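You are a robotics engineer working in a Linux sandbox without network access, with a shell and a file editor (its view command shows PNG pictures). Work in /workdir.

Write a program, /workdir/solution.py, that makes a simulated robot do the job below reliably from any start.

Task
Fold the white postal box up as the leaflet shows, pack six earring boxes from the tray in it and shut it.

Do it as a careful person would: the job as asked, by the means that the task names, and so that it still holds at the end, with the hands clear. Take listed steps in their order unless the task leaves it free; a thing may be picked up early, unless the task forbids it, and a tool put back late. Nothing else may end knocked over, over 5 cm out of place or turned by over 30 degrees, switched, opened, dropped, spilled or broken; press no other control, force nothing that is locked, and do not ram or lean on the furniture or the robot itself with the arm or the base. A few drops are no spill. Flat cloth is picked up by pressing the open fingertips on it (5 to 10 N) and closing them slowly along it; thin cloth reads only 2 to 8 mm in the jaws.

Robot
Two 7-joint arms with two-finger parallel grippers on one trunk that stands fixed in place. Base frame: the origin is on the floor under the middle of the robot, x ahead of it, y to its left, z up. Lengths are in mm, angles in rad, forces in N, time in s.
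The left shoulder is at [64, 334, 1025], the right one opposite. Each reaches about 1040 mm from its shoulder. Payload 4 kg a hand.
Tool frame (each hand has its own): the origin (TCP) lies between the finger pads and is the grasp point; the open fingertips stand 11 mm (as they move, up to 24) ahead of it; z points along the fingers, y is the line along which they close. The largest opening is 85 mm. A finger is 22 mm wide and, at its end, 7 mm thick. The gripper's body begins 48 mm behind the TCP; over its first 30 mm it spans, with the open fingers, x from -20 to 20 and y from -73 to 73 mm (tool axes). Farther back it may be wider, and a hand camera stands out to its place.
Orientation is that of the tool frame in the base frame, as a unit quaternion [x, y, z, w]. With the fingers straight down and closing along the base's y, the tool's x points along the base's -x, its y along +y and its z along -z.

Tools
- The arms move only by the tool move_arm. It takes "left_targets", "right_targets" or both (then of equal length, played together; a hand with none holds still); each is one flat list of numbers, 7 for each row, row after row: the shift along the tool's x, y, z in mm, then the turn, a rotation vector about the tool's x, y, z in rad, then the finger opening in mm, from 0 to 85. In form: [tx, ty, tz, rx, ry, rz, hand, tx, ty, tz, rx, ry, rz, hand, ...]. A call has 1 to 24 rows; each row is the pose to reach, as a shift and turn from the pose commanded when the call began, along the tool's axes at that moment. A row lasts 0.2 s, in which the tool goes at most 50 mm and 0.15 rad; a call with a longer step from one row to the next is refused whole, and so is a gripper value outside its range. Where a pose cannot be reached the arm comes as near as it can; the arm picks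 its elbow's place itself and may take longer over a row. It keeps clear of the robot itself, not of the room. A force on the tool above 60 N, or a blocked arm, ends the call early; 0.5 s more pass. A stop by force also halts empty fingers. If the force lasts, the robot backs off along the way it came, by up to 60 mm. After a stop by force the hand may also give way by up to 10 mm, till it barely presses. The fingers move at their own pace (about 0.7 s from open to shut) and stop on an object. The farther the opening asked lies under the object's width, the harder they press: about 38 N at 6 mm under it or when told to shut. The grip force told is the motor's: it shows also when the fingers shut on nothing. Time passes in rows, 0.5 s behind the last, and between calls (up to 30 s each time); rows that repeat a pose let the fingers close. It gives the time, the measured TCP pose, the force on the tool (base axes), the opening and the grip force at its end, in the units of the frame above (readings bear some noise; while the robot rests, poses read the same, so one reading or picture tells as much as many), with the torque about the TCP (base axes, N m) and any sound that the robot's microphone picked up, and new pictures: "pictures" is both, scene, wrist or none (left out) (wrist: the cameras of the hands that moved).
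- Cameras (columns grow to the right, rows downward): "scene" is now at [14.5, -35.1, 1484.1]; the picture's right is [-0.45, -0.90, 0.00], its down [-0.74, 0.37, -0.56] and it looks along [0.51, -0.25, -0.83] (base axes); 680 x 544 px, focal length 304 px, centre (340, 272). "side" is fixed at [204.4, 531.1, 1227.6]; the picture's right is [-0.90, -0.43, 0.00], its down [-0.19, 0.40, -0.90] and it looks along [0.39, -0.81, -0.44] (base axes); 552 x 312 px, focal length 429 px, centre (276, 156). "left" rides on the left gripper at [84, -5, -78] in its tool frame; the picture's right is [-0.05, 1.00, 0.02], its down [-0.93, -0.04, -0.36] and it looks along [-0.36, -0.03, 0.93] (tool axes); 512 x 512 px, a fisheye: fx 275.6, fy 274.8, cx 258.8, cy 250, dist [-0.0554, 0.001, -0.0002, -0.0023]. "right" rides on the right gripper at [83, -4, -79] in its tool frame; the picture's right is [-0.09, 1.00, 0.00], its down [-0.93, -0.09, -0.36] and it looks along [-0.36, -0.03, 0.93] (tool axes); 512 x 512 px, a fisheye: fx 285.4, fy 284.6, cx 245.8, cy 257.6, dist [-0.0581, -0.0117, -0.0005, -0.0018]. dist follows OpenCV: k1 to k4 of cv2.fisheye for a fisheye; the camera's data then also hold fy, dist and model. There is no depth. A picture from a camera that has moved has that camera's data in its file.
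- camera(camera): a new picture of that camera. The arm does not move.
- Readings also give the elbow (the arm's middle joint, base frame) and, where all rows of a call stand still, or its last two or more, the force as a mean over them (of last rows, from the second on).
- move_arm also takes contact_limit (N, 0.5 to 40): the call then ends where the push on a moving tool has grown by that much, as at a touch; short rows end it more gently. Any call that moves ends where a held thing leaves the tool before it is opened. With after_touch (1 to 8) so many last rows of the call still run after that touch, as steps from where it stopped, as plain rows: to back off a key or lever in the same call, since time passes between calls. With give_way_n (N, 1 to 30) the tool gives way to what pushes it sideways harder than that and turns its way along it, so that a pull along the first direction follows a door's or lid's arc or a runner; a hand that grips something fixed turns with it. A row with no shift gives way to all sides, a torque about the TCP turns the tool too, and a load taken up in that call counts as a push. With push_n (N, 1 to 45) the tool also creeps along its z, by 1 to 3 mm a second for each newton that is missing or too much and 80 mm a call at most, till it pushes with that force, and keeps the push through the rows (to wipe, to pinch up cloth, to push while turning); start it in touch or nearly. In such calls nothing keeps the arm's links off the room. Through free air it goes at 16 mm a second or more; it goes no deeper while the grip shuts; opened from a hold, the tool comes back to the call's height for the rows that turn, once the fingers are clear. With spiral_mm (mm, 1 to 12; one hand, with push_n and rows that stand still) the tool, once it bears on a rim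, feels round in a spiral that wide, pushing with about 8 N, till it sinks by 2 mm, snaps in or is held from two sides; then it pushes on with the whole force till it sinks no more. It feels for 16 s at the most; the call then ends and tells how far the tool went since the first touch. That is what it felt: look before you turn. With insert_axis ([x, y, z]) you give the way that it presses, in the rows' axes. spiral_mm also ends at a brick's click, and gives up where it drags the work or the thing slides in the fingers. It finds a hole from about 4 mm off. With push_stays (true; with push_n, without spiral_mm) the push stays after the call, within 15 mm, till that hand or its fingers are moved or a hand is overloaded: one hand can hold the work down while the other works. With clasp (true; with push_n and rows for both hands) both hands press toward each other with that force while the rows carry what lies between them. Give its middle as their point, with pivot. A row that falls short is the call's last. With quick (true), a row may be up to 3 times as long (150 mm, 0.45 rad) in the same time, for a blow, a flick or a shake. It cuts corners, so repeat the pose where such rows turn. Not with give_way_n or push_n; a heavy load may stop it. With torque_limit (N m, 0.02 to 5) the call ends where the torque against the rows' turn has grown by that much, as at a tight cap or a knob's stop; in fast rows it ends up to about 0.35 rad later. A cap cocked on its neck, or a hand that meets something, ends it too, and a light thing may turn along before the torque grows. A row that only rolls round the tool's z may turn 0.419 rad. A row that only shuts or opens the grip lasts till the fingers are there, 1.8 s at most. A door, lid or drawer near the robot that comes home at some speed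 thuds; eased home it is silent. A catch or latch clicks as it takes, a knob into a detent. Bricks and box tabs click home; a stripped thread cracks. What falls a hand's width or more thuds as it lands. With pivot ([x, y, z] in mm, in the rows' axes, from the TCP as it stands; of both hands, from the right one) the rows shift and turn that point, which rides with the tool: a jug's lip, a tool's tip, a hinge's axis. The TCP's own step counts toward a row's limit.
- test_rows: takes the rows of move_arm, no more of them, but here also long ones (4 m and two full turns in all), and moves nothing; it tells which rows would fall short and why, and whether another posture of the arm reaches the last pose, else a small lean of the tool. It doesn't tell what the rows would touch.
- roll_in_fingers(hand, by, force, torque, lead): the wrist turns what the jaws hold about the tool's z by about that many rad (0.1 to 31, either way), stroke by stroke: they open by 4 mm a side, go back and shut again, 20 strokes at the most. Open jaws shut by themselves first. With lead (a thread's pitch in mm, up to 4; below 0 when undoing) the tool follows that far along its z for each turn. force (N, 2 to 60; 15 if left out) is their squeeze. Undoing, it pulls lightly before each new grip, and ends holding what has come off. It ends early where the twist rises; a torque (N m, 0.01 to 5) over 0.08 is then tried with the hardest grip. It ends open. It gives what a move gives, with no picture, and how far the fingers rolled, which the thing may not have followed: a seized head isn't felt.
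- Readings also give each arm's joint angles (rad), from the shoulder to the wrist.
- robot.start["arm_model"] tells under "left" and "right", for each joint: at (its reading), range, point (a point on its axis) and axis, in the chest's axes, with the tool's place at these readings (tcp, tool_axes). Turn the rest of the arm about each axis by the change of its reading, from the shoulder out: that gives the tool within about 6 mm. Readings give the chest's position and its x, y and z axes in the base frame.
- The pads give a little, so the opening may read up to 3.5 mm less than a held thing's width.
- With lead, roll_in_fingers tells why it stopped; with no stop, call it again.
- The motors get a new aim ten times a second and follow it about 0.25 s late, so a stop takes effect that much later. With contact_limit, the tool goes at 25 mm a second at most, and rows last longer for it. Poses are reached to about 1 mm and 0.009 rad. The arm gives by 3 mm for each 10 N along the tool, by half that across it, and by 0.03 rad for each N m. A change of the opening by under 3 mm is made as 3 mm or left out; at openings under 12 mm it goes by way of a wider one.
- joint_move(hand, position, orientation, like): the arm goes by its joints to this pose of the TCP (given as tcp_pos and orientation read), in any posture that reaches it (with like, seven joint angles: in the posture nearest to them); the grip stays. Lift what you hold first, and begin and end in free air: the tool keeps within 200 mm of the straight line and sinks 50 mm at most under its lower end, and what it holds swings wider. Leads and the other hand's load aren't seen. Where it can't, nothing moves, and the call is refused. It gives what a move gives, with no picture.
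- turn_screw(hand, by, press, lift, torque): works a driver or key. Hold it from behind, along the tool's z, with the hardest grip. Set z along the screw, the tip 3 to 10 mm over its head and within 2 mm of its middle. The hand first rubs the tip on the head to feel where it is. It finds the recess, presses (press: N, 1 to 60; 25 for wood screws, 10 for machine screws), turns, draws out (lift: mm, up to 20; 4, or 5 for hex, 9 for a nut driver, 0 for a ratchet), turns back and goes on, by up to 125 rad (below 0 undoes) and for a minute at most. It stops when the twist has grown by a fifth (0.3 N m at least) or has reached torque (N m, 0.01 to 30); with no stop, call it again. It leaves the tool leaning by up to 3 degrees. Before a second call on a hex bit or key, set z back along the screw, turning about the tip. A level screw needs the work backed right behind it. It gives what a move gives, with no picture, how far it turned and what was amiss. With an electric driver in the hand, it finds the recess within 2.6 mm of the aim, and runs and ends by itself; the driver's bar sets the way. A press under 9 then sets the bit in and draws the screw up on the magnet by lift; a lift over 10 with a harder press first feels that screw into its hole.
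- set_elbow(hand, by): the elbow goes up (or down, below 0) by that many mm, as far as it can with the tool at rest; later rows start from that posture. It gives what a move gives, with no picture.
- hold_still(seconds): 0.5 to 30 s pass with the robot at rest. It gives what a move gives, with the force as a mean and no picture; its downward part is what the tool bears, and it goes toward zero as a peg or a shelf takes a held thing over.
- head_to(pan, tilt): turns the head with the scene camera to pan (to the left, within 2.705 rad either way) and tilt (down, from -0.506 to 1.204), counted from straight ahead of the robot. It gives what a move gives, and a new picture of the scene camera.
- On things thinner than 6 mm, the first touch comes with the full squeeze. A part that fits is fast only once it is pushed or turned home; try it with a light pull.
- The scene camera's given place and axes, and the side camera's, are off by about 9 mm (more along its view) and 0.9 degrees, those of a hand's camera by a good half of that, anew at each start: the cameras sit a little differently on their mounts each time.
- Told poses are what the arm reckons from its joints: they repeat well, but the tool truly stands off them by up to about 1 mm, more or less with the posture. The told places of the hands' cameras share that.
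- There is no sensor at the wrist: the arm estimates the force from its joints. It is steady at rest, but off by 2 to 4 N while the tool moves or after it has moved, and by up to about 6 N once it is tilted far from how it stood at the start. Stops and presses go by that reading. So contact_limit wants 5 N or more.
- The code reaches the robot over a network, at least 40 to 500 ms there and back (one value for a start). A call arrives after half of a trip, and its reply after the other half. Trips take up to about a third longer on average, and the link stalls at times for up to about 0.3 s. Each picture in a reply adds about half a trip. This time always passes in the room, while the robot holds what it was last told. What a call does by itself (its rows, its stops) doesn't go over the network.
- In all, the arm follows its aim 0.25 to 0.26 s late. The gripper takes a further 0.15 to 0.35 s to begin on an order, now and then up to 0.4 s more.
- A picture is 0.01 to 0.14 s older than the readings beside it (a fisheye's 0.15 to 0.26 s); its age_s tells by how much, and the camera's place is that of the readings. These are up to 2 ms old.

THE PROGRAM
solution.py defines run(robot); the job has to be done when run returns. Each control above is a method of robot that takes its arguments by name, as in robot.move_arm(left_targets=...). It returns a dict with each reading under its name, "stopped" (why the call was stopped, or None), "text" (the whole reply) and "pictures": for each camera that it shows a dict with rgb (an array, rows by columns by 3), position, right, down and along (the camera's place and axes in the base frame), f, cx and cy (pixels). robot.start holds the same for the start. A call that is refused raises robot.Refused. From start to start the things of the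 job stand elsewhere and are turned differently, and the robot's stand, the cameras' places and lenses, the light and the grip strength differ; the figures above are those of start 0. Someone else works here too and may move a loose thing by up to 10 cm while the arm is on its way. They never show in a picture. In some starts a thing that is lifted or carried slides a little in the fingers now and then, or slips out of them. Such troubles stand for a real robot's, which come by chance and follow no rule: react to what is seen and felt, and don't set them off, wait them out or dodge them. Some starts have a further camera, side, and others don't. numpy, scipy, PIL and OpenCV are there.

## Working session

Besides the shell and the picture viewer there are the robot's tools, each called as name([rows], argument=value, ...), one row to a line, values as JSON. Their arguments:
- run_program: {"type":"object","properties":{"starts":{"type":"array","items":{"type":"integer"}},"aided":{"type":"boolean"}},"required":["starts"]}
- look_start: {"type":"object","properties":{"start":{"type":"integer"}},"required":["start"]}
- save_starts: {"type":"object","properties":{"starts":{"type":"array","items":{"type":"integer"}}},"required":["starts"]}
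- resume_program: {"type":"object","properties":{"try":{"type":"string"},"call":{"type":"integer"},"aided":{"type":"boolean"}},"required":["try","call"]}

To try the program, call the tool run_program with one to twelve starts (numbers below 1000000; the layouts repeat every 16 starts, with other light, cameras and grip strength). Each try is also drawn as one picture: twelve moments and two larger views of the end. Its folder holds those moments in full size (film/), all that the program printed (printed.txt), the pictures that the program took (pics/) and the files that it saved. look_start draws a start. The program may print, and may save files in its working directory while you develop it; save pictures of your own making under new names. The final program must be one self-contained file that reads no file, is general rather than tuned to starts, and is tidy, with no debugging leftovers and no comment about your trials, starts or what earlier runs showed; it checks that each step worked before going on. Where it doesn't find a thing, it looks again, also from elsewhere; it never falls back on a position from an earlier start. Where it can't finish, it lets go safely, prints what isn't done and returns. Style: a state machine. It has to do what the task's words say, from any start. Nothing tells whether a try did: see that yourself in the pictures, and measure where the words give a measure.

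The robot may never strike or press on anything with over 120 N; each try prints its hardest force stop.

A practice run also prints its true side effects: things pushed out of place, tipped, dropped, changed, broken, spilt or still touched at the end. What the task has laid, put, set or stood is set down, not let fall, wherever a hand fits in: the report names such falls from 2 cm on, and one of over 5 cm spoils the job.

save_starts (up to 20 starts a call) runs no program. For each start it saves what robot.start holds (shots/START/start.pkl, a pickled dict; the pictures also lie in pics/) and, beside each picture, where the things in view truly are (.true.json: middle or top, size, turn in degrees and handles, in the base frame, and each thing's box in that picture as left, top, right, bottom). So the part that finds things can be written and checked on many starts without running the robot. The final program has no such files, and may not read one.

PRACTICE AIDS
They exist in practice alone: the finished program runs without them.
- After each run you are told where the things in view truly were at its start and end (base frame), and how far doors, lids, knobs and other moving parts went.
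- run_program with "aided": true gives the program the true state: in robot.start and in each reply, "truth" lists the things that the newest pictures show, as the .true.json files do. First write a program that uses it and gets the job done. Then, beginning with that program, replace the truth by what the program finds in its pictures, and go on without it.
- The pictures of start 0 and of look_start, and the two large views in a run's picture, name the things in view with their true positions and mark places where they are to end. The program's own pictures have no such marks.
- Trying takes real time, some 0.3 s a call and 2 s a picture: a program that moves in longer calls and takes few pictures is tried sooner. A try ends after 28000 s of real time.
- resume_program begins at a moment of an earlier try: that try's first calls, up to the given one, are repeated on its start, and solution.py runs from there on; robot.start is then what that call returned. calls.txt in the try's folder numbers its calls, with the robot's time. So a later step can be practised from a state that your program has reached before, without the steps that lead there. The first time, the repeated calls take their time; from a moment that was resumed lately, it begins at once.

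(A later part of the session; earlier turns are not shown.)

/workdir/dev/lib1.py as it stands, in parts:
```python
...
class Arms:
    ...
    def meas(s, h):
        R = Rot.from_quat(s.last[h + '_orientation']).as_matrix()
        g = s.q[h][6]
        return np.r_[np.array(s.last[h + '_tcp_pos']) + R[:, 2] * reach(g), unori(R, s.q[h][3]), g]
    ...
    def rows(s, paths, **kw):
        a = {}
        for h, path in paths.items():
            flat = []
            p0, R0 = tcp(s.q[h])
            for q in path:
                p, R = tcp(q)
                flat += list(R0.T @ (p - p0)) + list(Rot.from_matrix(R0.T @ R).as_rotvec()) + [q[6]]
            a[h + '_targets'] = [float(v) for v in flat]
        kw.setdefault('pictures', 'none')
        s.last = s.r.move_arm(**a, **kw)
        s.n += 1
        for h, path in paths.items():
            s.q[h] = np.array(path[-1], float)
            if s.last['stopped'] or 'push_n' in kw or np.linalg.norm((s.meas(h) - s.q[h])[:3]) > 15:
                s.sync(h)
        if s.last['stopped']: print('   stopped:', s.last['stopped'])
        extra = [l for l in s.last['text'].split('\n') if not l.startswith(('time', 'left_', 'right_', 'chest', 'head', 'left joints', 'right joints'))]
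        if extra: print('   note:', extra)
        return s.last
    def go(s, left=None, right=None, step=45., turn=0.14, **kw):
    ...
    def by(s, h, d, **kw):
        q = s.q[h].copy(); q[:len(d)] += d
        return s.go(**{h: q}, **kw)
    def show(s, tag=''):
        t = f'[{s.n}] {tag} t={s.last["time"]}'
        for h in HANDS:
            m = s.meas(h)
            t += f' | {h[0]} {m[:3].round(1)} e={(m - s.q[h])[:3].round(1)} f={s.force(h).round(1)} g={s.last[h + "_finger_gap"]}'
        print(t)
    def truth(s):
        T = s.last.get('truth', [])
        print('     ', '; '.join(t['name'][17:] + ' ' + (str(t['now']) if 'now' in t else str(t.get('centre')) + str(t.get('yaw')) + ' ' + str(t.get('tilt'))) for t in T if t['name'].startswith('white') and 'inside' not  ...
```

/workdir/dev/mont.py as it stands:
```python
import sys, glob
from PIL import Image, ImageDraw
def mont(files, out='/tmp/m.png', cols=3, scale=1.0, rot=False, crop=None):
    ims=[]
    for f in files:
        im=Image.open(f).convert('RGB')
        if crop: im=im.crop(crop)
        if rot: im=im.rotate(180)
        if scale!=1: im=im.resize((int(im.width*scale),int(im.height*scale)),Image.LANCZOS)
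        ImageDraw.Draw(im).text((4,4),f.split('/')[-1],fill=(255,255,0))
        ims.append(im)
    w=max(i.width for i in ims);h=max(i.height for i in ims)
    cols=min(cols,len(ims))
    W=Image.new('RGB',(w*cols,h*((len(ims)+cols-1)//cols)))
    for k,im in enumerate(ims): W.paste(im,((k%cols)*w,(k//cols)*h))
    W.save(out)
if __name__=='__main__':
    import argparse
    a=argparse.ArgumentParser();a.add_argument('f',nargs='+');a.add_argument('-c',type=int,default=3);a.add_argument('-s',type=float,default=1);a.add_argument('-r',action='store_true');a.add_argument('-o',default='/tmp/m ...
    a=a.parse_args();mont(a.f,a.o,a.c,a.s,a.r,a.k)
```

```bash
cd /workdir/runs/004_start1; head -50 printed.txt; ls pics | tr '\n' ' '; python3 ../../dev/mont.py -r -c 3 $(ls pics/*left.png | sed -n '2p;3p;4p;5p;6p') $(ls pics/*right.png | tail -1)
```

```text
{'left': array([ 376.32,   -4.82,  989.89, -180.  ,   -0.11,    0.11,   85.  ]), 'right': array([ 294.4 , -456.6 , 1057.99, -180.11,   -0.  ,   -0.  ,   85.  ])}
[2]  t=8.8 | l [411.7 100.3 950. ] e=[-0.3  0.3  0. ] f=[ 0.2 -0.7 -0.5] g=50.4 | r [ 411.8 -299.6  950.2] e=[-0.2  0.4  0.2] f=[ 0.3 -1.2  1.3] g=0.0
[3]  t=10.9 | l [412.6  11.7 756.8] e=[ 0.6 -0.3 -0.2] f=[1.6 0.2 0.3] g=50.4 | r [ 411.4 -157.8  766.7] e=[-0.6  0.2 -0.3] f=[ 1.2  1.4 -0.9] g=0.0
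       [412.0, -138.0, 739.0]-90.0 0; left side 0.0; right side 0.0; left back ear 0.0; front wall -0.0; left front ear 0.0; back wall -0.0; wall top -0.0; right front ear 0.0
   stopped: stopped in row 1 (right hand): the force on the tool changed by as much as was asked; the commanded pose now lies on the row's line, as far along as the tool got
   note: ["stopped in row 1 (right hand): the force on the tool changed by as much as was asked; the commanded pose now lies on the row's line, as far along as the tool got"]
[4] touch r t=13.2 | l [412.3  12.  757.1] e=[ 0.3 -0.   0.1] f=[ 1.5  0.1 -0.1] g=50.4 | r [ 411.7 -157.7  743.5] e=[0. 0. 0.] f=[-0.1  0.4  2. ] g=0.0
[5] press r t=14.1 | l [412.2  12.  757.2] e=[ 0.2 -0.   0.2] f=[ 1.5  0.2 -0.1] g=50.4 | r [ 411.6 -157.8  743.1] e=[-0.1 -0.1  3.7] f=[-1.9 -0.1 10.6] g=0.0
   stopped: stopped in row 1 (left hand): the force on the tool changed by as much as was asked; the commanded pose now lies on the row's line, as far along as the tool got
   note: ["stopped in row 1 (left hand): the force on the tool changed by as much as was asked; the commanded pose now lies on the row's line, as far along as the tool got"]
[6] touch l t=16.0 | l [411.9  11.7 737.4] e=[0. 0. 0.] f=[ 0.  -0.6  0.4] g=50.4 | r [ 411.7 -157.7  743.5] e=[0. 0. 4.] f=[-0.1  0.7  2.3] g=0.0
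[7] up t=16.9 | l [412.1  11.6 737.4] e=[ 0.2 -0.1 -0.7] f=[ 0.1 -0.5 -0.2] g=50.4 | r [ 411.7 -157.7  743.5] e=[0. 0. 4.] f=[0.3 0.8 2.3] g=0.0
[8] up t=17.9 | l [412.1  11.7 738.6] e=[ 0.2  0.  -0.2] f=[ 1.6 -0.2 -0.2] g=50.4 | r [ 411.7 -157.7  743.5] e=[0. 0. 4.] f=[0.3 0.7 2.2] g=0.0
[9] up t=18.9 | l [412.3  11.6 739.7] e=[ 0.4 -0.1  0.2] f=[ 0.7 -0.6 -1. ] g=50.4 | r [ 411.7 -157.7  743.5] e=[0. 0. 4.] f=[0.2 0.7 2.3] g=0.0
zt 738.8075287928908
[10] near t=20.0 | l [412.1   3.7 739. ] e=[ 0.1  0.2 -0.3] f=[ 0.2  0.4 -1.5] g=50.4 | r [ 411.7 -157.8  743.5] e=[ 0.  -0.1  4. ] f=[0.1 0.5 2.3] g=0.0
       [413.0, -138.0, 739.0]-90.0 0; left side 0.0; right side 0.0; left back ear 0.0; front wall 0.0; left front ear 0.0; back wall 0.0; wall top -0.0; right back ear 0.0
[11] in t=21.1 | l [411.8   2.8 739.2] e=[-0.2  0.3 -0.1] f=[ 0.6  0.4 -1.3] g=50.4 | r [ 411.7 -157.8  743.5] e=[ 0.  -0.1  4. ] f=[0.1 0.7 2.3] g=0.0
[12] in t=22.0 | l [412.4   1.4 739. ] e=[ 0.4 -0.1 -0.3] f=[ 1.  -0.2 -1.2] g=50.4 | r [ 411.7 -157.8  743.5] e=[ 0.  -0.1  4. ] f=[0.  0.7 2.3] g=0.0
[13] in t=22.9 | l [412.3   0.7 739. ] e=[ 0.3  0.2 -0.3] f=[ 0.8  0.7 -1.6] g=50.4 | r [ 411.7 -157.8  743.5] e=[ 0.  -0.1  4. ] f=[0.  0.6 2.1] g=0.0
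[14] in t=23.9 | l [412.    0.2 739. ] e=[ 0.   0.7 -0.3] f=[ 0.8  1.7 -1.5] g=50.4 | r [ 411.5 -157.9  743.6] e=[-0.2 -0.2  4.1] f=[-0.2  0.1  2.1] g=0.0
[15] a5 t=25.1 | l [412.6   0.2 742.2] e=[ 0.6  0.2 -0.2] f=[ 0.1 -0.8 -0.9] g=50.4 | r [ 411.7 -157.8  743.5] e=[ 0.  -0.1  4. ] f=[0.  0.3 2.2] g=0.0
       [413.0, -139.0, 739.0]-90.0 0; left side 0.4; right side 0.0; front wall 0.0; left back ear 0.0; left front ear 0.0; back wall 0.0; wall top -0.0; right front ear 0.0
[16] a10 t=26.3 | l [412.6  -0.4 745.3] e=[ 0.6 -0.2 -0.2] f=[ 0.1 -1.3 -1.2] g=50.4 | r [ 411.7 -157.8  743.5] e=[ 0.  -0.1  4. ] f=[0.2 0.2 2.3] g=0.0
       [413.0, -139.0, 739.0]-90.0 0; left side 0.4; right side 0.0; front wall 0.0; left back ear 0.0; back wall 0.0; left front ear 0.0; wall top -0.0; right front ear 0.0
[17] a20 t=27.8 | l [411.7  -1.5 751.3] e=[-0.3  0.1 -0.1] f=[ 1.6 -0.8 -0.8] g=50.4 | r [ 411.7 -157.8  743.5] e=[ 0.  -0.1  4. ] f=[0.1 0.5 2.2] g=0.0
       [413.0, -139.0, 739.0]-90.0 0; left side 0.4; right side 0.0; front wall 0.0; back wall 0.0; left front ear 0.0; left back ear 0.0; wall top -0.0; right front ear 0.0
[18] a30 t=29.2 | l [412.   -4.  757.1] e=[ 0. -0.  0.] f=[ 0.9 -0.8 -0.8] g=50.4 | r [ 411.7 -157.8  743.5] e=[ 0.  -0.1  4. ] f=[0.2 0.5 2.4] g=0.0
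       [413.0, -139.0, 739.0]-90.0 0; left side 0.4; right side 0.0; front wall 0.0; back wall 0.0; left back ear 0.0; left front ear 0.0; wall top -0.0; right front ear 0.0
[19] a45 t=30.7 | l [412.2  -9.1 764.3] e=[ 0.2  0.2 -0. ] f=[ 0.7 -0.4  0. ] g=50.4 | r [ 411.7 -157.8  743.5] e=[ 0.  -0.1  4. ] f=[0.1 0.5 2.2] g=0.0
       [413.0, -139.0, 739.0]-90.0 0; left side 0.4; right side 0.0; front wall 0.0; back wall 0.0; left back ear 0.0; left front ear 0.0; wall top -0.0; right front ear 0.0
[20] a60 t=32.1 | l [412.3 -15.9 764.2] e=[ 0.3  0.5 -0.1] f=[ 0.2 -0.1 -1.1] g=50.4 | r [ 411.7 -157.8  743.5] e=[ 0.  -0.1  4. ] f=[-0.1  0.5  2.5] g=0.0
       [413.0, -139.0, 739.0]-90.0 0; left side 0.4; right side 0.0; front wall 0.0; back wall 0.0; left back ear 0.0; left front ear 0.0; wall top -0.0; right front ear 0.0
[21] a75 t=33.6 | l [411.9 -24.5 764. ] e=[-0.1  0.3 -0.3] f=[-0.5  0.2 -1.8] g=50.4 | r [ 411.7 -157.8  743.5] e=[ 0.  -0.1  4. ] f=[0.  0.6 2.2] g=0.0
       [413.0, -139.0, 739.0]-90.0 0; left side 0.4; right side 0.0; front wall 0.0; back wall 0.0; left front ear 0.0; left back ear 0.0; wall top -0.0; right front ear 0.0
[22] a90 t=35.2 | l [412.7 -33.3 764.6] e=[0.7 0.7 0.3] f=[ 1.   0.3 -1.8] g=50.4 | r [ 411.6 -157.8  743.5] e=[-0.1 -0.1  4. ] f=[0.  0.6 2.4] g=0.0
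       [413.0, -139.0, 739.0]-90.0 0; left side 0.4; right side 0.0; front wall 0.0; back wall 0.0; left back ear 0.0; left front ear 0.0; wall top -0.0; right front ear 0.0
[23] dv0 t=36.3 | l [412.6 -33.2 764.7] e=[0.6 0.8 0.4] f=[ 1.2  0.3 -1.4] g=50.4 | r [ 411.6 -157.8  743.5] e=[-0.1 -0.1  4. ] f=[0.  0.6 2.3] g=0.0
       [413.0, -139.0, 739.0]-90.0 0; left side 0.4; right side 0.0; front wall 0.0; back wall 0.0; left back ear 0.0; left front ear 0.0; wall top -0.0; right front ear 0.0
[24] back t=39.0 | l [412.8   7.5 763.8] e=[ 0.8  0.5 -0.5] f=[ 0.3 -0.3 -1.6] g=50.4 | r [ 411.6 -157.8  743.5] e=[-0.1 -0.1  4. ] f=[-0.2  0.5  2.7] g=0.0
       [413.0, -139.0, 739.0]-90.0 0; left side 0.4; right side 0.0; front wall 0.0; back wall 0.0; left back ear 0.0; left front ear 0.0; wall top -0.0; right front ear 0.0
[25] dv8 t=41.9 | l [412.7 -41.3 763.9] e=[ 0.7  0.7 -0.4] f=[ 0.6 -0.8 -1.5] g=50.4 | r [ 411.6 -157.8  743.5] e=[-0.1 -0.1  4. ] f=[0.  0.5 2.1] g=0.0
       [413.0, -139.0, 739.0]-90.0 0; left side 0.4; right side 0.0; front wall 0.0; back wall 0.0; left back ear 0.0; left front ear 0.0; wall top -0.0; right front ear 0.0
[26] back t=44.7 | l [412.    8.  764.1] e=[ 0.   1.  -0.2] f=[ 0.6 -1.8 -1.4] g=50.4 | r [ 411.6 -157.8  743.5] e=[-0.1 -0.1  4. ] f=[0.  0.7 2.1] g=0.0
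       [413.0, -139.0, 739.0]-90.0 0; left side 0.4; right side 0.0; front wall 0.0; back wall 0.0; left back ear 0.0; left front ear 0.0; wall top -0.0; right front ear 0.0
[27] dv16 t=48.0 | l [412.6 -49.7 764. ] e=[ 0.6  0.3 -0.3] f=[-0.3 -1.  -0.6] g=50.4 | r [ 411.6 -157.8  743.5] e=[-0.1 -0.1  4. ] f=[-0.2  0.6  2.2] g=0.0
       [413.0, -139.0, 739.0]-90.0 0; left side 0.4; right side 0.0; front wall 0.0; back wall 0.0; left back ear 0.0; left front ear 0.0; wall top -0.0; right front ear 0.0
[28] back t=51.2 | l [412.6   7.4 763.5] e=[ 0.6  0.4 -0.8] f=[ 0.1 -1.4 -0.8] g=50.4 | r [ 411.6 -157.8  743.5] e=[-0.1 -0.1  4. ] f=[-0.1  0.6  2.3] g=0.0
       [413.0, -139.0, 739.0]-90.0 0; left side 0.4; right side 0.0; front wall 0.0; back wall 0.0; left back ear 0.0; left front ear 0.0; wall top -0.0; right front ear 0.0
[29] dv24 t=54.6 | l [412.4 -57.3 764.2] e=[ 0.4  0.7 -0.1] f=[ 1.6  0.3 -1.2] g=50.4 | r [ 411.6 -157.8  743.5] e=[-0.1 -0.1  4. ] f=[-0.3  0.6  2.7] g=0.0
000_left.json 000_left.png 000_right.json 000_right.png 000_scene.json 000_scene.png 000_side.json 000_side.png 004_left.json 004_left.png 004_right.json 004_right.png 013_left.json 013_left.png 019_left.json 019_left.png 020_left.json 020_left.png 022_left.json 022_left.png 023_left.json 023_left.png 024_left.json 024_left.png 025_left.json 025_left.png 027_left.json 027_left.png 028_left.json 028_left.png 029_left.json 029_left.png 030_left.json 030_left.png 032_left.json 032_left.png 033_left.json 033_left.png 035_left.json 035_left.png 036_left.json 036_left.png 038_left.json 038_left.png 039_left.json 039_left.png 043_left.json 043_left.png 043_scene.json 043_scene.png 
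```

View /tmp/m.png

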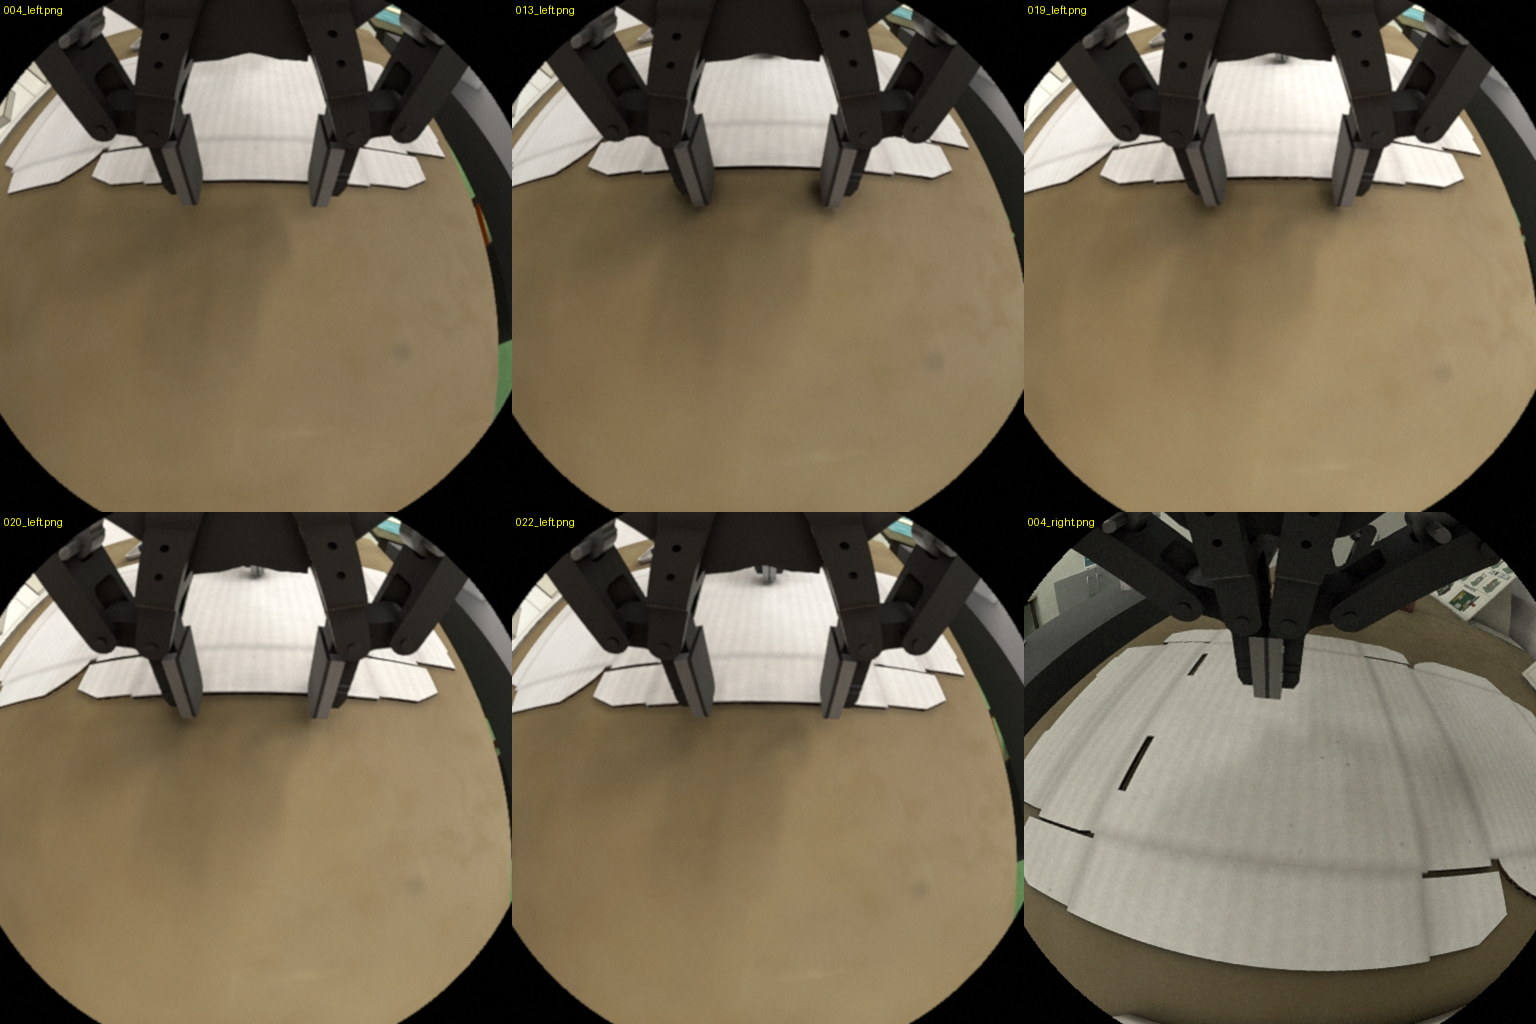

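```bash
cd /workdir/dev
sed -i "s/if s.last\['stopped'\]: print('   stopped:', s.last\['stopped'\])//" lib1.py
sed -i "s/if extra: print('   note:', extra)/if extra: print('   note:', [e[:150] for e in extra])/" lib1.py
cat > e2.py <<'EOF'
def run(robot):
    A = Arms(robot)
    cx, cy, z0 = 412, -138, 737
    A.go(left=[cx, 100, 950, 90, 0, 0, 50], right=[cx, -300, 950, -90, 0, 0, 0]); A.show()
    A.go(left=[cx, cy + 150, z0 + 10, 90, 0, 0, 50], right=[cx, cy - 20, z0 + 12, -90, 0, -15, 0]); A.show()
    A.by('right', [0, 0, -30], contact_limit=6); A.show('touch r')
    A.go(right=[A.q['right']] * 5, push_n=25, push_stays=True); A.show('press r')
    A.by('left', [0, 0, -30], contact_limit=6); A.show('touch l')
    zt = A.meas('left')[2]
    print('zt', zt)
    A.go(left=[cx, cy + 128.5 + 11 + 2, zt, 90, 0, 0, 50], step=5); A.show('near')
    A.by('left', [0, -3.5, 0], step=1); A.show('in')
    A.by('left', [0, 0, 0]); A.show('in')
    for a in (5, 10, 20, 30, 45, 60, 75, 90):
        r = 35
        t = math.radians(a)
        A.go(left=[cx, cy + 91.5 + r * math.cos(t) + 1.5 * math.sin(t) + 11, zt + min(r * math.sin(t), 25), 90, 0, 0, 50], step=3, pictures='wrist'); A.show(f'a{a}'); A.truth()
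    for dv in (0, 8, 16, 24):
        A.go(left=[cx, cy + 93 + 11 - dv, zt + 25.5, 90, 0, 0, 50], step=5, pictures='wrist'); A.show(f'dv{dv}'); A.truth()
        A.go(left=[cx, cy + 145, zt + 25.5, 90, 0, 0, 50], step=5, pictures='wrist'); A.show('back'); A.truth()
    robot.hold_still(seconds=20)
    A.by('left', [0, 0, 0], pictures='both'); A.show(); A.truth()
    print('.' * 3000)
EOF
cat lib1.py e2.py > ../solution.py
```

```text
(no output)
```

run_program(starts=[1], aided=true)

```text
start 1: the program ran to its end; ended at 75 s after 27 calls; force stops 0; side effects: post box is still touched; picture: runs/005_start1/film.png
truly, at the start (base frame, mm): white postal box middle [412.0, -138.0, 739.0], turned -90.0 degrees; earring box middle [409.0, -324.0, 749.0], turned -1.0 degrees; white postal box inside top [414.0, -138.0, 740.0], turned -90.0 degrees; earring box middle [477.0, -338.0, 749.0], turned 33.0 degrees; earring box middle [410.0, -404.0, 749.0], turned 84.0 degrees; earring box middle [473.0, -401.0, 749.0], turned -71.0 degrees; earring box middle [570.0, -402.0, 749.0], turned -66.0 degrees; earring box middle [556.0, -318.0, 749.0], turned 87.0 degrees; white postal box left side middle [412.0, -28.0, 739.0], turned to 0.0 degrees (shut 90.0, open 0.0); white postal box left front ear middle [323.0, -29.0, 739.0], turned to 0.0 degrees (shut 90.0, open 0.0); white postal box left back ear middle [499.0, -28.0, 739.0], turned to 0.0 degrees (shut 90.0, open 0.0); white postal box front wall middle [325.0, -139.0, 739.0], turned to -0.0 degrees (shut 90.0, open 0.0); white postal box wall top middle [303.0, -139.0, 739.0], turned to -0.0 degrees (shut 90.0, open 0.0); white postal box inner wall middle [281.0, -139.0, 739.0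], turned to 0.0 degrees (shut 90.0, open 0.0); white postal box back wall middle [500.0, -138.0, 739.0], turned to -0.0 degrees (shut 90.0, open 0.0); white postal box left lid wing middle [585.0, -37.0, 739.0], turned to 0.0 degrees (shut 90.0, open 0.0)
truly, at the end (base frame, mm): white postal box middle [413.0, -137.0, 739.0], turned -89.0 degrees; earring box middle [409.0, -324.0, 749.0], turned -1.0 degrees; white postal box inside top [415.0, -137.0, 740.0], turned -89.0 degrees; earring box middle [477.0, -338.0, 749.0], turned 33.0 degrees; earring box middle [410.0, -404.0, 749.0], turned 84.0 degrees; earring box middle [473.0, -401.0, 749.0], turned -71.0 degrees; earring box middle [570.0, -402.0, 749.0], turned -66.0 degrees; earring box middle [556.0, -318.0, 749.0], turned 87.0 degrees; white postal box left side middle [412.0, -27.0, 739.0], turned to 1.0 degrees (shut 90.0, open 0.0); white postal box right side middle [414.0, -247.0, 739.0], turned to 0.0 degrees (shut 90.0, open 0.0); white postal box front wall middle [325.0, -138.0, 739.0], turned to 0.0 degrees (shut 90.0, open 0.0); white postal box back wall middle [501.0, -136.0, 739.0], turned to 0.0 degrees (shut 90.0, open 0.0); white postal box left back ear middle [499.0, -26.0, 739.0], turned to 0.0 degrees (shut 90.0, open 0.0); white postal box left front ear middle [324.0, -28.0, 739.0], turned to -0.0 degrees (shut 90.0, open 0.0); white postal box wall top middle [304.0, -138.0, 739.0], turned to -0.0 degrees (shut 90.0, open 0.0); white postal box right front ear middle [326.0, -248.0, 739.0], turned to -0.0 degrees (shut 90.0, open 0.0)
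truly, parts that move: white postal box left side turns from 90 (shut) to 0 (open) degrees: 0 at the start, 0 to 5.2 on the way, 1 at the end; white postal box left front ear turns from 90 (shut) to 0 (open) degrees: 0 at the start, 0 to 0 on the way, -0 at the end; white postal box left back ear turns from 90 (shut) to 0 (open) degrees: 0 at the start, 0 to 0 on the way, 0 at the end; white postal box front wall turns from 90 (shut) to 0 (open) degrees: -0 at the start, -0 to -0 on the way, 0 at the end; white postal box wall top turns from 90 (shut) to 0 (open) degrees: -0 at the start, -0 to -0 on the way, -0 at the end; white postal box inner wall turns from 90 (shut) to 0 (open) degrees: 0 at the start, 0 to 0 on the way, 0 at the end; white postal box back wall turns from 90 (shut) to 0 (open) degrees: -0 at the start, -0 to -0 on the way, 0 at the end; white postal box left lid wing turns from 90 (shut) to 0 (open) degrees: 0 at the start, 0 to 0 on the way, 0 at the end
..............................................................................................................................................................................................................................................................................................................................................................................................................................................................................................................................................................................................................................................................................................................................................................................................................................................................................................................................................................................................................................................................................................................................................................................................................................................................................................................................................................................................................................................................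.....................................................................................................................................................................................................................................................................................................................................................................................................................................................................................................................................................................................................................................................................................................................................................................................................................................................................................................................................................................................................................................................................................................................................
```

```bash
cd /workdir/runs/; cd $(ls -d 0* | tail -1); grep -v '^\.\.\.' printed.txt | cut -c1-190
```

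```text
[2]  t=8.8 | l [411.7 100.3 950. ] e=[-0.3  0.3  0. ] f=[ 0.2 -0.7 -0.5] g=50.4 | r [ 411.8 -299.6  950.2] e=[-0.2  0.4  0.2] f=[ 0.3 -1.2  1.3] g=0.0
[3]  t=10.8 | l [412.3  12.3 746.4] e=[ 0.3  0.3 -0.6] f=[ 0.4 -0.1  0.2] g=50.4 | r [ 411.4 -157.1  748.9] e=[-0.6  0.9 -0.1] f=[ 0.6  1.8 -0.5] g=0.0
   note: ["stopped in row 1 (right hand): the force on the tool changed by as much as was asked; the commanded pose now lies on the row's line, as far along as t"]
[4] touch r t=12.3 | l [412.3  12.4 746.9] e=[ 0.3  0.4 -0.1] f=[-0.5  0.5  0. ] g=50.4 | r [ 411.8 -157.8  742.6] e=[0. 0. 0.] f=[1.6 1.4 1.1] g=0.0
[5] press r t=14.0 | l [411.9  12.4 746.9] e=[-0.1  0.4 -0.1] f=[-0.4  0.4  0.1] g=50.4 | r [ 411.8 -157.7  741.7] e=[0. 0. 0.] f=[-2.4 -4.9 25.5] g=0.0
   note: ["stopped in row 1 (left hand): the force on the tool changed by as much as was asked; the commanded pose now lies on the row's line, as far along as th"]
[6] touch l t=15.5 | l [411.7  12.9 737.6] e=[0. 0. 0.] f=[ 1.1 -1.6 -0.1] g=50.4 | r [ 411.8 -157.7  741.7] e=[0. 0. 0.] f=[-2.3 -4.9 25.6] g=0.0
zt 737.6075287928908
[7] near t=16.6 | l [412.1   2.6 737.5] e=[ 0.1 -0.9 -0.1] f=[ 0.7  0.  -1.4] g=50.4 | r [ 411.8 -157.7  741.7] e=[0. 0. 0.] f=[-2.3 -4.7 25.5] g=0.0
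[8] in t=18.2 | l [412.4   0.6 737.5] e=[ 0.4  0.6 -0.1] f=[1.9 2.1 1.3] g=50.0 | r [ 411.9 -157.6  741.7] e=[0.1 0.1 0. ] f=[-2.3 -4.9 25.5] g=0.0
[9] in t=19.1 | l [412.4   0.7 737.5] e=[ 0.4  0.7 -0.1] f=[2.  2.2 1.6] g=50.4 | r [ 411.9 -157.6  741.7] e=[0.1 0.1 0. ] f=[-2.1 -4.8 25.5] g=0.0
[10] a5 t=20.2 | l [412.3   0.7 739.8] e=[ 0.3  1.2 -0.9] f=[ 0.5  2.4 -1.8] g=50.0 | r [ 411.9 -157.6  741.7] e=[0.1 0.1 0. ] f=[-2.2 -4.8 25.5] g=0.0
       [413.0, -138.0, 739.0]-90.0 0; left side 3.2; right side 0.0; left back ear 0.0; front wall 0.0; left front ear -0.0; back wall 0.0; wall top -0.0; right front ear 0.0
[11] a10 t=21.5 | l [412.3   0.8 742.2] e=[ 0.3  1.6 -1.5] f=[-0.2  2.5 -2.6] g=50.0 | r [ 411.9 -157.6  741.7] e=[0.1 0.1 0. ] f=[-2.4 -4.7 25.6] g=0.0
       [413.0, -138.0, 739.0]-90.0 0; left side 5.2; right side 0.0; front wall 0.0; left back ear 0.0; left front ear -0.0; back wall 0.0; wall top -0.0; right front ear 0.0
[12] a20 t=23.0 | l [411.8  -3.  749.8] e=[-0.2 -0.9  0.2] f=[ 0.1 -0.4 -1.7] g=50.4 | r [ 411.9 -157.6  741.7] e=[0.1 0.1 0. ] f=[-2.3 -4.6 25.4] g=0.0
       [413.0, -138.0, 739.0]-90.0 0; left side 1.0; right side 0.0; front wall 0.0; back wall 0.0; left back ear 0.0; left front ear -0.0; wall top -0.0; right front ear 0.0
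[13] a30 t=24.4 | l [411.8  -5.4 754.7] e=[-0.2 -0.9 -0.4] f=[ 0.9  0.2 -1.3] g=50.4 | r [ 411.9 -157.5  741.7] e=[0.1 0.2 0. ] f=[-2.1 -4.5 25.2] g=0.0
       [413.0, -138.0, 739.0]-90.0 0; left side 1.0; right side 0.0; front wall 0.0; back wall 0.0; left back ear 0.0; left front ear -0.0; wall top -0.0; right front ear 0.0
[14] a45 t=25.9 | l [411.7 -10.4 762.1] e=[-0.3 -0.7 -0.2] f=[ 0.4 -0.2 -1.3] g=50.4 | r [ 412.  -157.5  741.7] e=[0.2 0.2 0. ] f=[-2.3 -4.5 25.6] g=0.0
       [413.0, -138.0, 739.0]-90.0 0; left side 1.0; right side 0.0; front wall 0.0; back wall 0.0; left back ear 0.0; left front ear -0.0; wall top -0.0; right front ear 0.0
[15] a60 t=27.4 | l [412.1 -17.5 762. ] e=[ 0.1 -0.8 -0.6] f=[-0.1 -0.6 -1.3] g=50.4 | r [ 412.  -157.5  741.7] e=[0.2 0.2 0. ] f=[-2.1 -4.4 25.6] g=0.0
       [413.0, -138.0, 739.0]-90.0 0; left side 1.0; right side 0.0; front wall 0.0; back wall 0.0; left back ear 0.0; left front ear -0.0; wall top -0.0; right front ear -0.0
[16] a75 t=28.9 | l [412.1 -25.9 762.8] e=[ 0.1 -0.9  0.2] f=[-0.1  0.9 -0.7] g=50.4 | r [ 412.  -157.4  741.7] e=[0.2 0.3 0. ] f=[-2.  -4.5 25.3] g=0.0
       [413.0, -138.0, 739.0]-90.0 0; left side 1.0; right side 0.0; front wall 0.0; back wall 0.0; left back ear 0.0; left front ear -0.0; wall top -0.0; right front ear -0.0
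[17] a90 t=30.6 | l [412.3 -34.7 761.6] e=[ 0.3 -0.7 -1. ] f=[ 1.1 -0.6 -0.4] g=50.4 | r [ 412.  -157.4  741.7] e=[0.2 0.3 0. ] f=[-2.  -4.3 25.2] g=0.0
       [413.0, -138.0, 739.0]-90.0 0; left side 1.0; right side 0.0; front wall 0.0; back wall 0.0; left back ear 0.0; left front ear -0.0; wall top -0.0; right front ear -0.0
[18] dv0 t=31.6 | l [411.9 -34.4 763.3] e=[-0.1 -0.4  0.2] f=[ 0.4 -0.1 -0.2] g=50.4 | r [ 412.1 -157.4  741.7] e=[0.3 0.3 0. ] f=[-2.1 -4.4 25.4] g=0.0
       [413.0, -138.0, 739.0]-90.0 0; left side 1.0; right side 0.0; front wall 0.0; back wall 0.0; left back ear 0.0; left front ear -0.0; wall top -0.0; right front ear -0.0
[19] back t=34.2 | l [412.4   6.6 763. ] e=[ 0.4 -0.4 -0.1] f=[ 0.4 -1.3 -0.1] g=50.4 | r [ 412.1 -157.3  741.8] e=[0.3 0.4 0. ] f=[-1.9 -4.2 25.3] g=0.0
       [413.0, -138.0, 739.0]-90.0 0; left side 1.0; right side 0.0; front wall 0.0; back wall 0.0; left back ear 0.0; left front ear -0.0; wall top -0.0; right front ear -0.0
[20] dv8 t=37.1 | l [411.9 -42.4 762.2] e=[-0.1 -0.4 -0.9] f=[ 1.1  0.2 -0.9] g=50.4 | r [ 412.1 -157.2  741.8] e=[0.3 0.5 0. ] f=[-2.  -4.1 25.1] g=0.0
       [413.0, -138.0, 739.0]-90.0 0; left side 1.0; right side 0.0; front wall 0.0; back wall 0.0; left back ear 0.0; left front ear -0.0; wall top -0.0; right front ear -0.0
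[21] back t=39.9 | l [412.4   6.5 762.8] e=[ 0.4 -0.5 -0.3] f=[ 1.6 -0.6 -2.3] g=50.4 | r [ 412.2 -157.2  741.8] e=[0.4 0.5 0. ] f=[-1.8 -4.1 25.6] g=0.0
       [413.0, -138.0, 739.0]-90.0 0; left side 1.0; right side 0.0; front wall 0.0; back wall 0.0; left back ear 0.0; left front ear -0.0; wall top -0.0; right front ear -0.0
[22] dv16 t=43.1 | l [411.7 -50.5 762.7] e=[-0.3 -0.5 -0.4] f=[-0.1  0.2 -1.5] g=50.4 | r [ 412.2 -157.1  741.9] e=[0.4 0.6 0.1] f=[-1.7 -3.9 25. ] g=0.0
       [413.0, -138.0, 739.0]-90.0 0; left side 1.0; right side 0.0; front wall 0.0; back wall 0.0; left front ear -0.0; left back ear 0.0; wall top -0.0; right front ear -0.0
[23] back t=46.4 | l [411.6   6.7 762.6] e=[-0.4 -0.3 -0.5] f=[ 0.5 -0.8 -0.8] g=50.4 | r [ 412.3 -157.   741.8] e=[0.5 0.7 0.1] f=[-1.8 -3.7 25.8] g=0.0
       [413.0, -138.0, 739.0]-90.0 0; left side 1.0; right side 0.0; front wall 0.0; back wall 0.0; left back ear 0.0; left front ear -0.0; wall top -0.0; right front ear -0.0
[24] dv24 t=49.8 | l [412.1 -58.8 762.3] e=[ 0.1 -0.8 -0.8] f=[1.  0.2 0.8] g=50.4 | r [ 412.3 -157.   741.8] e=[0.5 0.7 0.1] f=[-1.6 -3.7 25.1] g=0.0
       [413.0, -137.0, 739.0]-90.0 0; left side 1.0; right side 0.0; front wall 0.0; back wall 0.0; left back ear 0.0; left front ear -0.0; wall top -0.0; right front ear -0.0
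[25] back t=53.3 | l [412.    6.8 763. ] e=[-0.  -0.2 -0.1] f=[ 0.7 -2.4 -0.3] g=50.4 | r [ 412.4 -156.9  741.8] e=[0.6 0.8 0.1] f=[-1.4 -3.6 25. ] g=0.0
       [413.0, -137.0, 739.0]-90.0 0; left side 1.0; right side 0.0; front wall 0.0; back wall 0.0; left back ear 0.0; left front ear -0.0; wall top -0.0; right front ear -0.0
[26]  t=75.1 | l [412.1   6.5 763.1] e=[ 0.1 -0.5  0. ] f=[ 0.7 -2.5 -0.2] g=50.4 | r [ 412.8 -156.4  741.9] e=[1.  1.3 0.1] f=[-1.2 -2.9 24.9] g=0.0
       [413.0, -137.0, 739.0]-89.0 0; left side 1.0; right side 0.0; front wall 0.0; back wall 0.0; left back ear 0.0; left front ear -0.0; wall top -0.0; right front ear -0.0
```

```bash
cd /workdir/dev; ls . ../runs
cat > e2.py <<'EOF'
def run(robot):
    A = Arms(robot)
    cx, cy, z0 = 412, -138, 737
    A.go(left=[cx, 100, 950, 90, 0, 0, 50], right=[cx, -300, 950, -90, 0, 0, 0]); A.show()
    A.go(left=[cx, cy + 150, z0 + 10, 90, 0, 0, 50], right=[cx, cy - 20, z0 + 12, -90, 0, -15, 0]); A.show()
    A.by('right', [0, 0, -30], contact_limit=6); A.show('touch r')
    A.go(right=[A.q['right']] * 5, push_n=30, push_stays=True); A.show('press r')
    A.by('left', [0, 0, -30], contact_limit=6); A.show('touch l')
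    zt = A.meas('left')[2]
    print('zt', zt)
    A.go(left=[cx, cy + 128.5 + 11 + 2, zt, 90, 0, 0, 50], step=5); A.show('near')
    A.by('left', [0, -7, 0], step=2); A.show('in')
    for a in (5, 10, 20, 30, 45, 60, 75, 90):
        r = 32
        t = math.radians(a)
        A.go(left=[cx, cy + 91.5 + r * math.cos(t) + 1.5 * math.sin(t) + 11, zt + min(r * math.sin(t), 25), 90, 0, 0, 50], step=3, pictures='wrist' if a in (10, 30, 60, 90) else 'none'); A.show(f'a{a}'); A.truth()
    for dv in (0, 8, 16, 24):
        A.go(left=[cx, cy + 93 + 11 - dv, zt + 25.5, 90, 0, 0, 50], step=5, pictures='wrist'); A.show(f'dv{dv}'); A.truth()
        A.go(left=[cx, cy + 145, zt + 25.5, 90, 0, 0, 50], step=15, pictures='wrist'); A.show('back'); A.truth()
    robot.hold_still(seconds=20)
    A.by('left', [0, 0, 0], pictures='both'); A.show(); A.truth()
EOF
cat lib1.py e2.py > ../solution.py
cat > last.sh <<'EOF'
#!/bin/bash
cd /workdir/runs; d=$(ls -d [0-9]* | tail -1); echo $d; grep -v "force on the tool changed" $d/printed.txt | cut -c1-${1:-190}
EOF
chmod +x last.sh
```

```text
.:
e1.py
e2.py
lib0.py
lib1.py
mont.py
vis0.py

../runs:
002_start1
003_start1
004_start1
005_start1
```

run_program(starts=[1], aided=true)

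```text
start 1: the program ran to its end; ended at 68 s after 26 calls; force stops 0; side effects: post box is still touched; picture: runs/006_start1/film.png
truly, at the start (base frame, mm): white postal box middle [412.0, -138.0, 739.0], turned -90.0 degrees; earring box middle [409.0, -324.0, 749.0], turned -1.0 degrees; white postal box inside top [414.0, -138.0, 740.0], turned -90.0 degrees; earring box middle [477.0, -338.0, 749.0], turned 33.0 degrees; earring box middle [410.0, -404.0, 749.0], turned 84.0 degrees; earring box middle [473.0, -401.0, 749.0], turned -71.0 degrees; earring box middle [570.0, -402.0, 749.0], turned -66.0 degrees; earring box middle [556.0, -318.0, 749.0], turned 87.0 degrees; white postal box left side middle [412.0, -28.0, 739.0], turned to 0.0 degrees (shut 90.0, open 0.0); white postal box left front ear middle [323.0, -29.0, 739.0], turned to 0.0 degrees (shut 90.0, open 0.0); white postal box left back ear middle [499.0, -28.0, 739.0], turned to 0.0 degrees (shut 90.0, open 0.0); white postal box front wall middle [325.0, -139.0, 739.0], turned to -0.0 degrees (shut 90.0, open 0.0); white postal box wall top middle [303.0, -139.0, 739.0], turned to -0.0 degrees (shut 90.0, open 0.0); white postal box inner wall middle [281.0, -139.0, 739.0], turned to 0.0 degrees (shut 90.0, open 0.0); white postal box back wall middle [500.0, -138.0, 739.0], turned to -0.0 degrees (shut 90.0, open 0.0); white postal box left lid wing middle [585.0, -37.0, 739.0], turned to 0.0 degrees (shut 90.0, open 0.0)
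truly, at the end (base frame, mm): white postal box middle [413.0, -137.0, 739.0], turned -89.0 degrees; earring box middle [409.0, -324.0, 749.0], turned -1.0 degrees; white postal box inside top [415.0, -137.0, 740.0], turned -89.0 degrees; earring box middle [477.0, -338.0, 749.0], turned 33.0 degrees; earring box middle [410.0, -404.0, 749.0], turned 84.0 degrees; earring box middle [473.0, -401.0, 749.0], turned -71.0 degrees; earring box middle [570.0, -402.0, 749.0], turned -66.0 degrees; earring box middle [556.0, -318.0, 749.0], turned 87.0 degrees; white postal box left side middle [412.0, -27.0, 739.0], turned to 0.0 degrees (shut 90.0, open 0.0); white postal box right side middle [414.0, -247.0, 739.0], turned to 0.0 degrees (shut 90.0, open 0.0); white postal box front wall middle [325.0, -138.0, 739.0], turned to 0.0 degrees (shut 90.0, open 0.0); white postal box back wall middle [501.0, -136.0, 739.0], turned to 0.0 degrees (shut 90.0, open 0.0); white postal box left back ear middle [499.0, -26.0, 739.0], turned to 0.0 degrees (shut 90.0, open 0.0); white postal box left front ear middle [324.0, -28.0, 739.0], turned to -0.0 degrees (shut 90.0, open 0.0); white postal box wall top middle [304.0, -138.0, 739.0], turned to -0.0 degrees (shut 90.0, open 0.0); white postal box right back ear middle [501.0, -246.0, 739.0], turned to 0.0 degrees (shut 90.0, open 0.0)
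truly, parts that move: white postal box left side turns from 90 (shut) to 0 (open) degrees: 0 at the start, 0 to 4.7 on the way, 0 at the end; white postal box left front ear turns from 90 (shut) to 0 (open) degrees: 0 at the start, 0 to 0 on the way, -0 at the end; white postal box left back ear turns from 90 (shut) to 0 (open) degrees: 0 at the start, 0 to 0 on the way, 0 at the end; white postal box front wall turns from 90 (shut) to 0 (open) degrees: -0 at the start, -0 to -0 on the way, 0 at the end; white postal box wall top turns from 90 (shut) to 0 (open) degrees: -0 at the start, -0 to -0 on the way, -0 at the end; white postal box inner wall turns from 90 (shut) to 0 (open) degrees: 0 at the start, 0 to 0 on the way, 0 at the end; white postal box back wall turns from 90 (shut) to 0 (open) degrees: -0 at the start, -0 to -0 on the way, 0 at the end; white postal box left lid wing turns from 90 (shut) to 0 (open) degrees: 0 at the start, 0 to 0 on the way, 0 at the end
 0.5 0. ] f=[-4.1 -7.2 28.5] g=0.0
       [413.0, -138.0, 739.0]-90.0 0; left side 0.0; right side 0.0; front wall 0.0; back wall 0.0; left back ear 0.0; left front ear -0.0; wall top -0.0; right back ear 0.0
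[19] dv8 t=34.2 | l [412.5 -42.1 762.4] e=[ 0.5 -0.1 -0.7] f=[ 0.9  0.3 -0.5] g=50.4 | r [ 412.4 -157.6  741.7] e=[0.6 0.7 0.1] f=[-4.1 -6.9 28.2] g=0.0
       [413.0, -138.0, 739.0]-90.0 0; left side 0.0; right side 0.0; front wall 0.0; back wall 0.0; left back ear 0.0; left front ear -0.0; wall top -0.0; right back ear 0.0
[20] back t=36.0 | l [412.7   6.6 763.5] e=[ 0.7 -0.4  0.4] f=[ 0.6 -0.3 -1.5] g=50.4 | r [ 412.4 -157.6  741.7] e=[0.6 0.7 0.1] f=[-3.9 -6.8 28.4] g=0.0
       [413.0, -138.0, 739.0]-90.0 0; left side 0.0; right side 0.0; front wall 0.0; back wall 0.0; left back ear 0.0; left front ear -0.0; wall top -0.0; right back ear 0.0
[21] dv16 t=39.2 | l [412.7 -50.2 762.9] e=[ 0.7 -0.2 -0.2] f=[ 0.6  0.4 -0.6] g=50.4 | r [ 412.5 -157.5  741.7] e=[0.7 0.8 0.1] f=[-3.9 -6.8 28.4] g=0.0
       [413.0, -137.0, 739.0]-90.0 0; left side 0.0; right side 0.0; front wall 0.0; back wall 0.0; left back ear 0.0; left front ear -0.0; wall top -0.0; right back ear 0.0
[22] back t=40.8 | l [412.2   6.8 763.1] e=[ 0.2 -0.2 -0. ] f=[ 1.  -2.7 -0.1] g=50.4 | r [ 412.5 -157.4  741.7] e=[0.7 0.9 0.1] f=[-3.6 -6.8 28.1] g=0.0
       [413.0, -137.0, 739.0]-90.0 0; left side 0.0; right side 0.0; front wall 0.0; back wall 0.0; left back ear 0.0; left front ear -0.0; wall top -0.0; right back ear 0.0
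[23] dv24 t=44.3 | l [412.7 -58.1 762.9] e=[ 0.7 -0.1 -0.2] f=[ 1.3 -0.9 -1.1] g=50.4 | r [ 412.6 -157.3  741.7] e=[0.8 1.  0.1] f=[-3.7 -6.3 28.3] g=0.0
       [413.0, -137.0, 739.0]-90.0 0; left side 0.0; right side 0.0; front wall 0.0; back wall 0.0; left back ear 0.0; left front ear -0.0; wall top -0.0; right back ear 0.0
[24] back t=46.1 | l [412.3   7.8 762.8] e=[ 0.3  0.8 -0.3] f=[-1.1 -1.3 -1.1] g=50.4 | r [ 412.6 -157.3  741.7] e=[0.8 1.  0.1] f=[-3.8 -6.3 28.5] g=0.0
       [413.0, -137.0, 739.0]-90.0 0; left side 0.0; right side 0.0; front wall 0.0; back wall 0.0; left back ear 0.0; left front ear -0.0; wall top -0.0; right back ear 0.0
[25]  t=67.9 | l [412.6   7.4 762.8] e=[ 0.6  0.4 -0.3] f=[-0.2 -1.8 -1.3] g=50.4 | r [ 412.7 -156.6  741.8] e=[1.  1.7 0.2] f=[-3.2 -5.5 28. ] g=0.0
       [413.0, -137.0, 739.0]-89.0 0; left side 0.0; right side 0.0; front wall 0.0; back wall 0.0; left back ear 0.0; left front ear -0.0; wall top -0.0; right back ear 0.0
```

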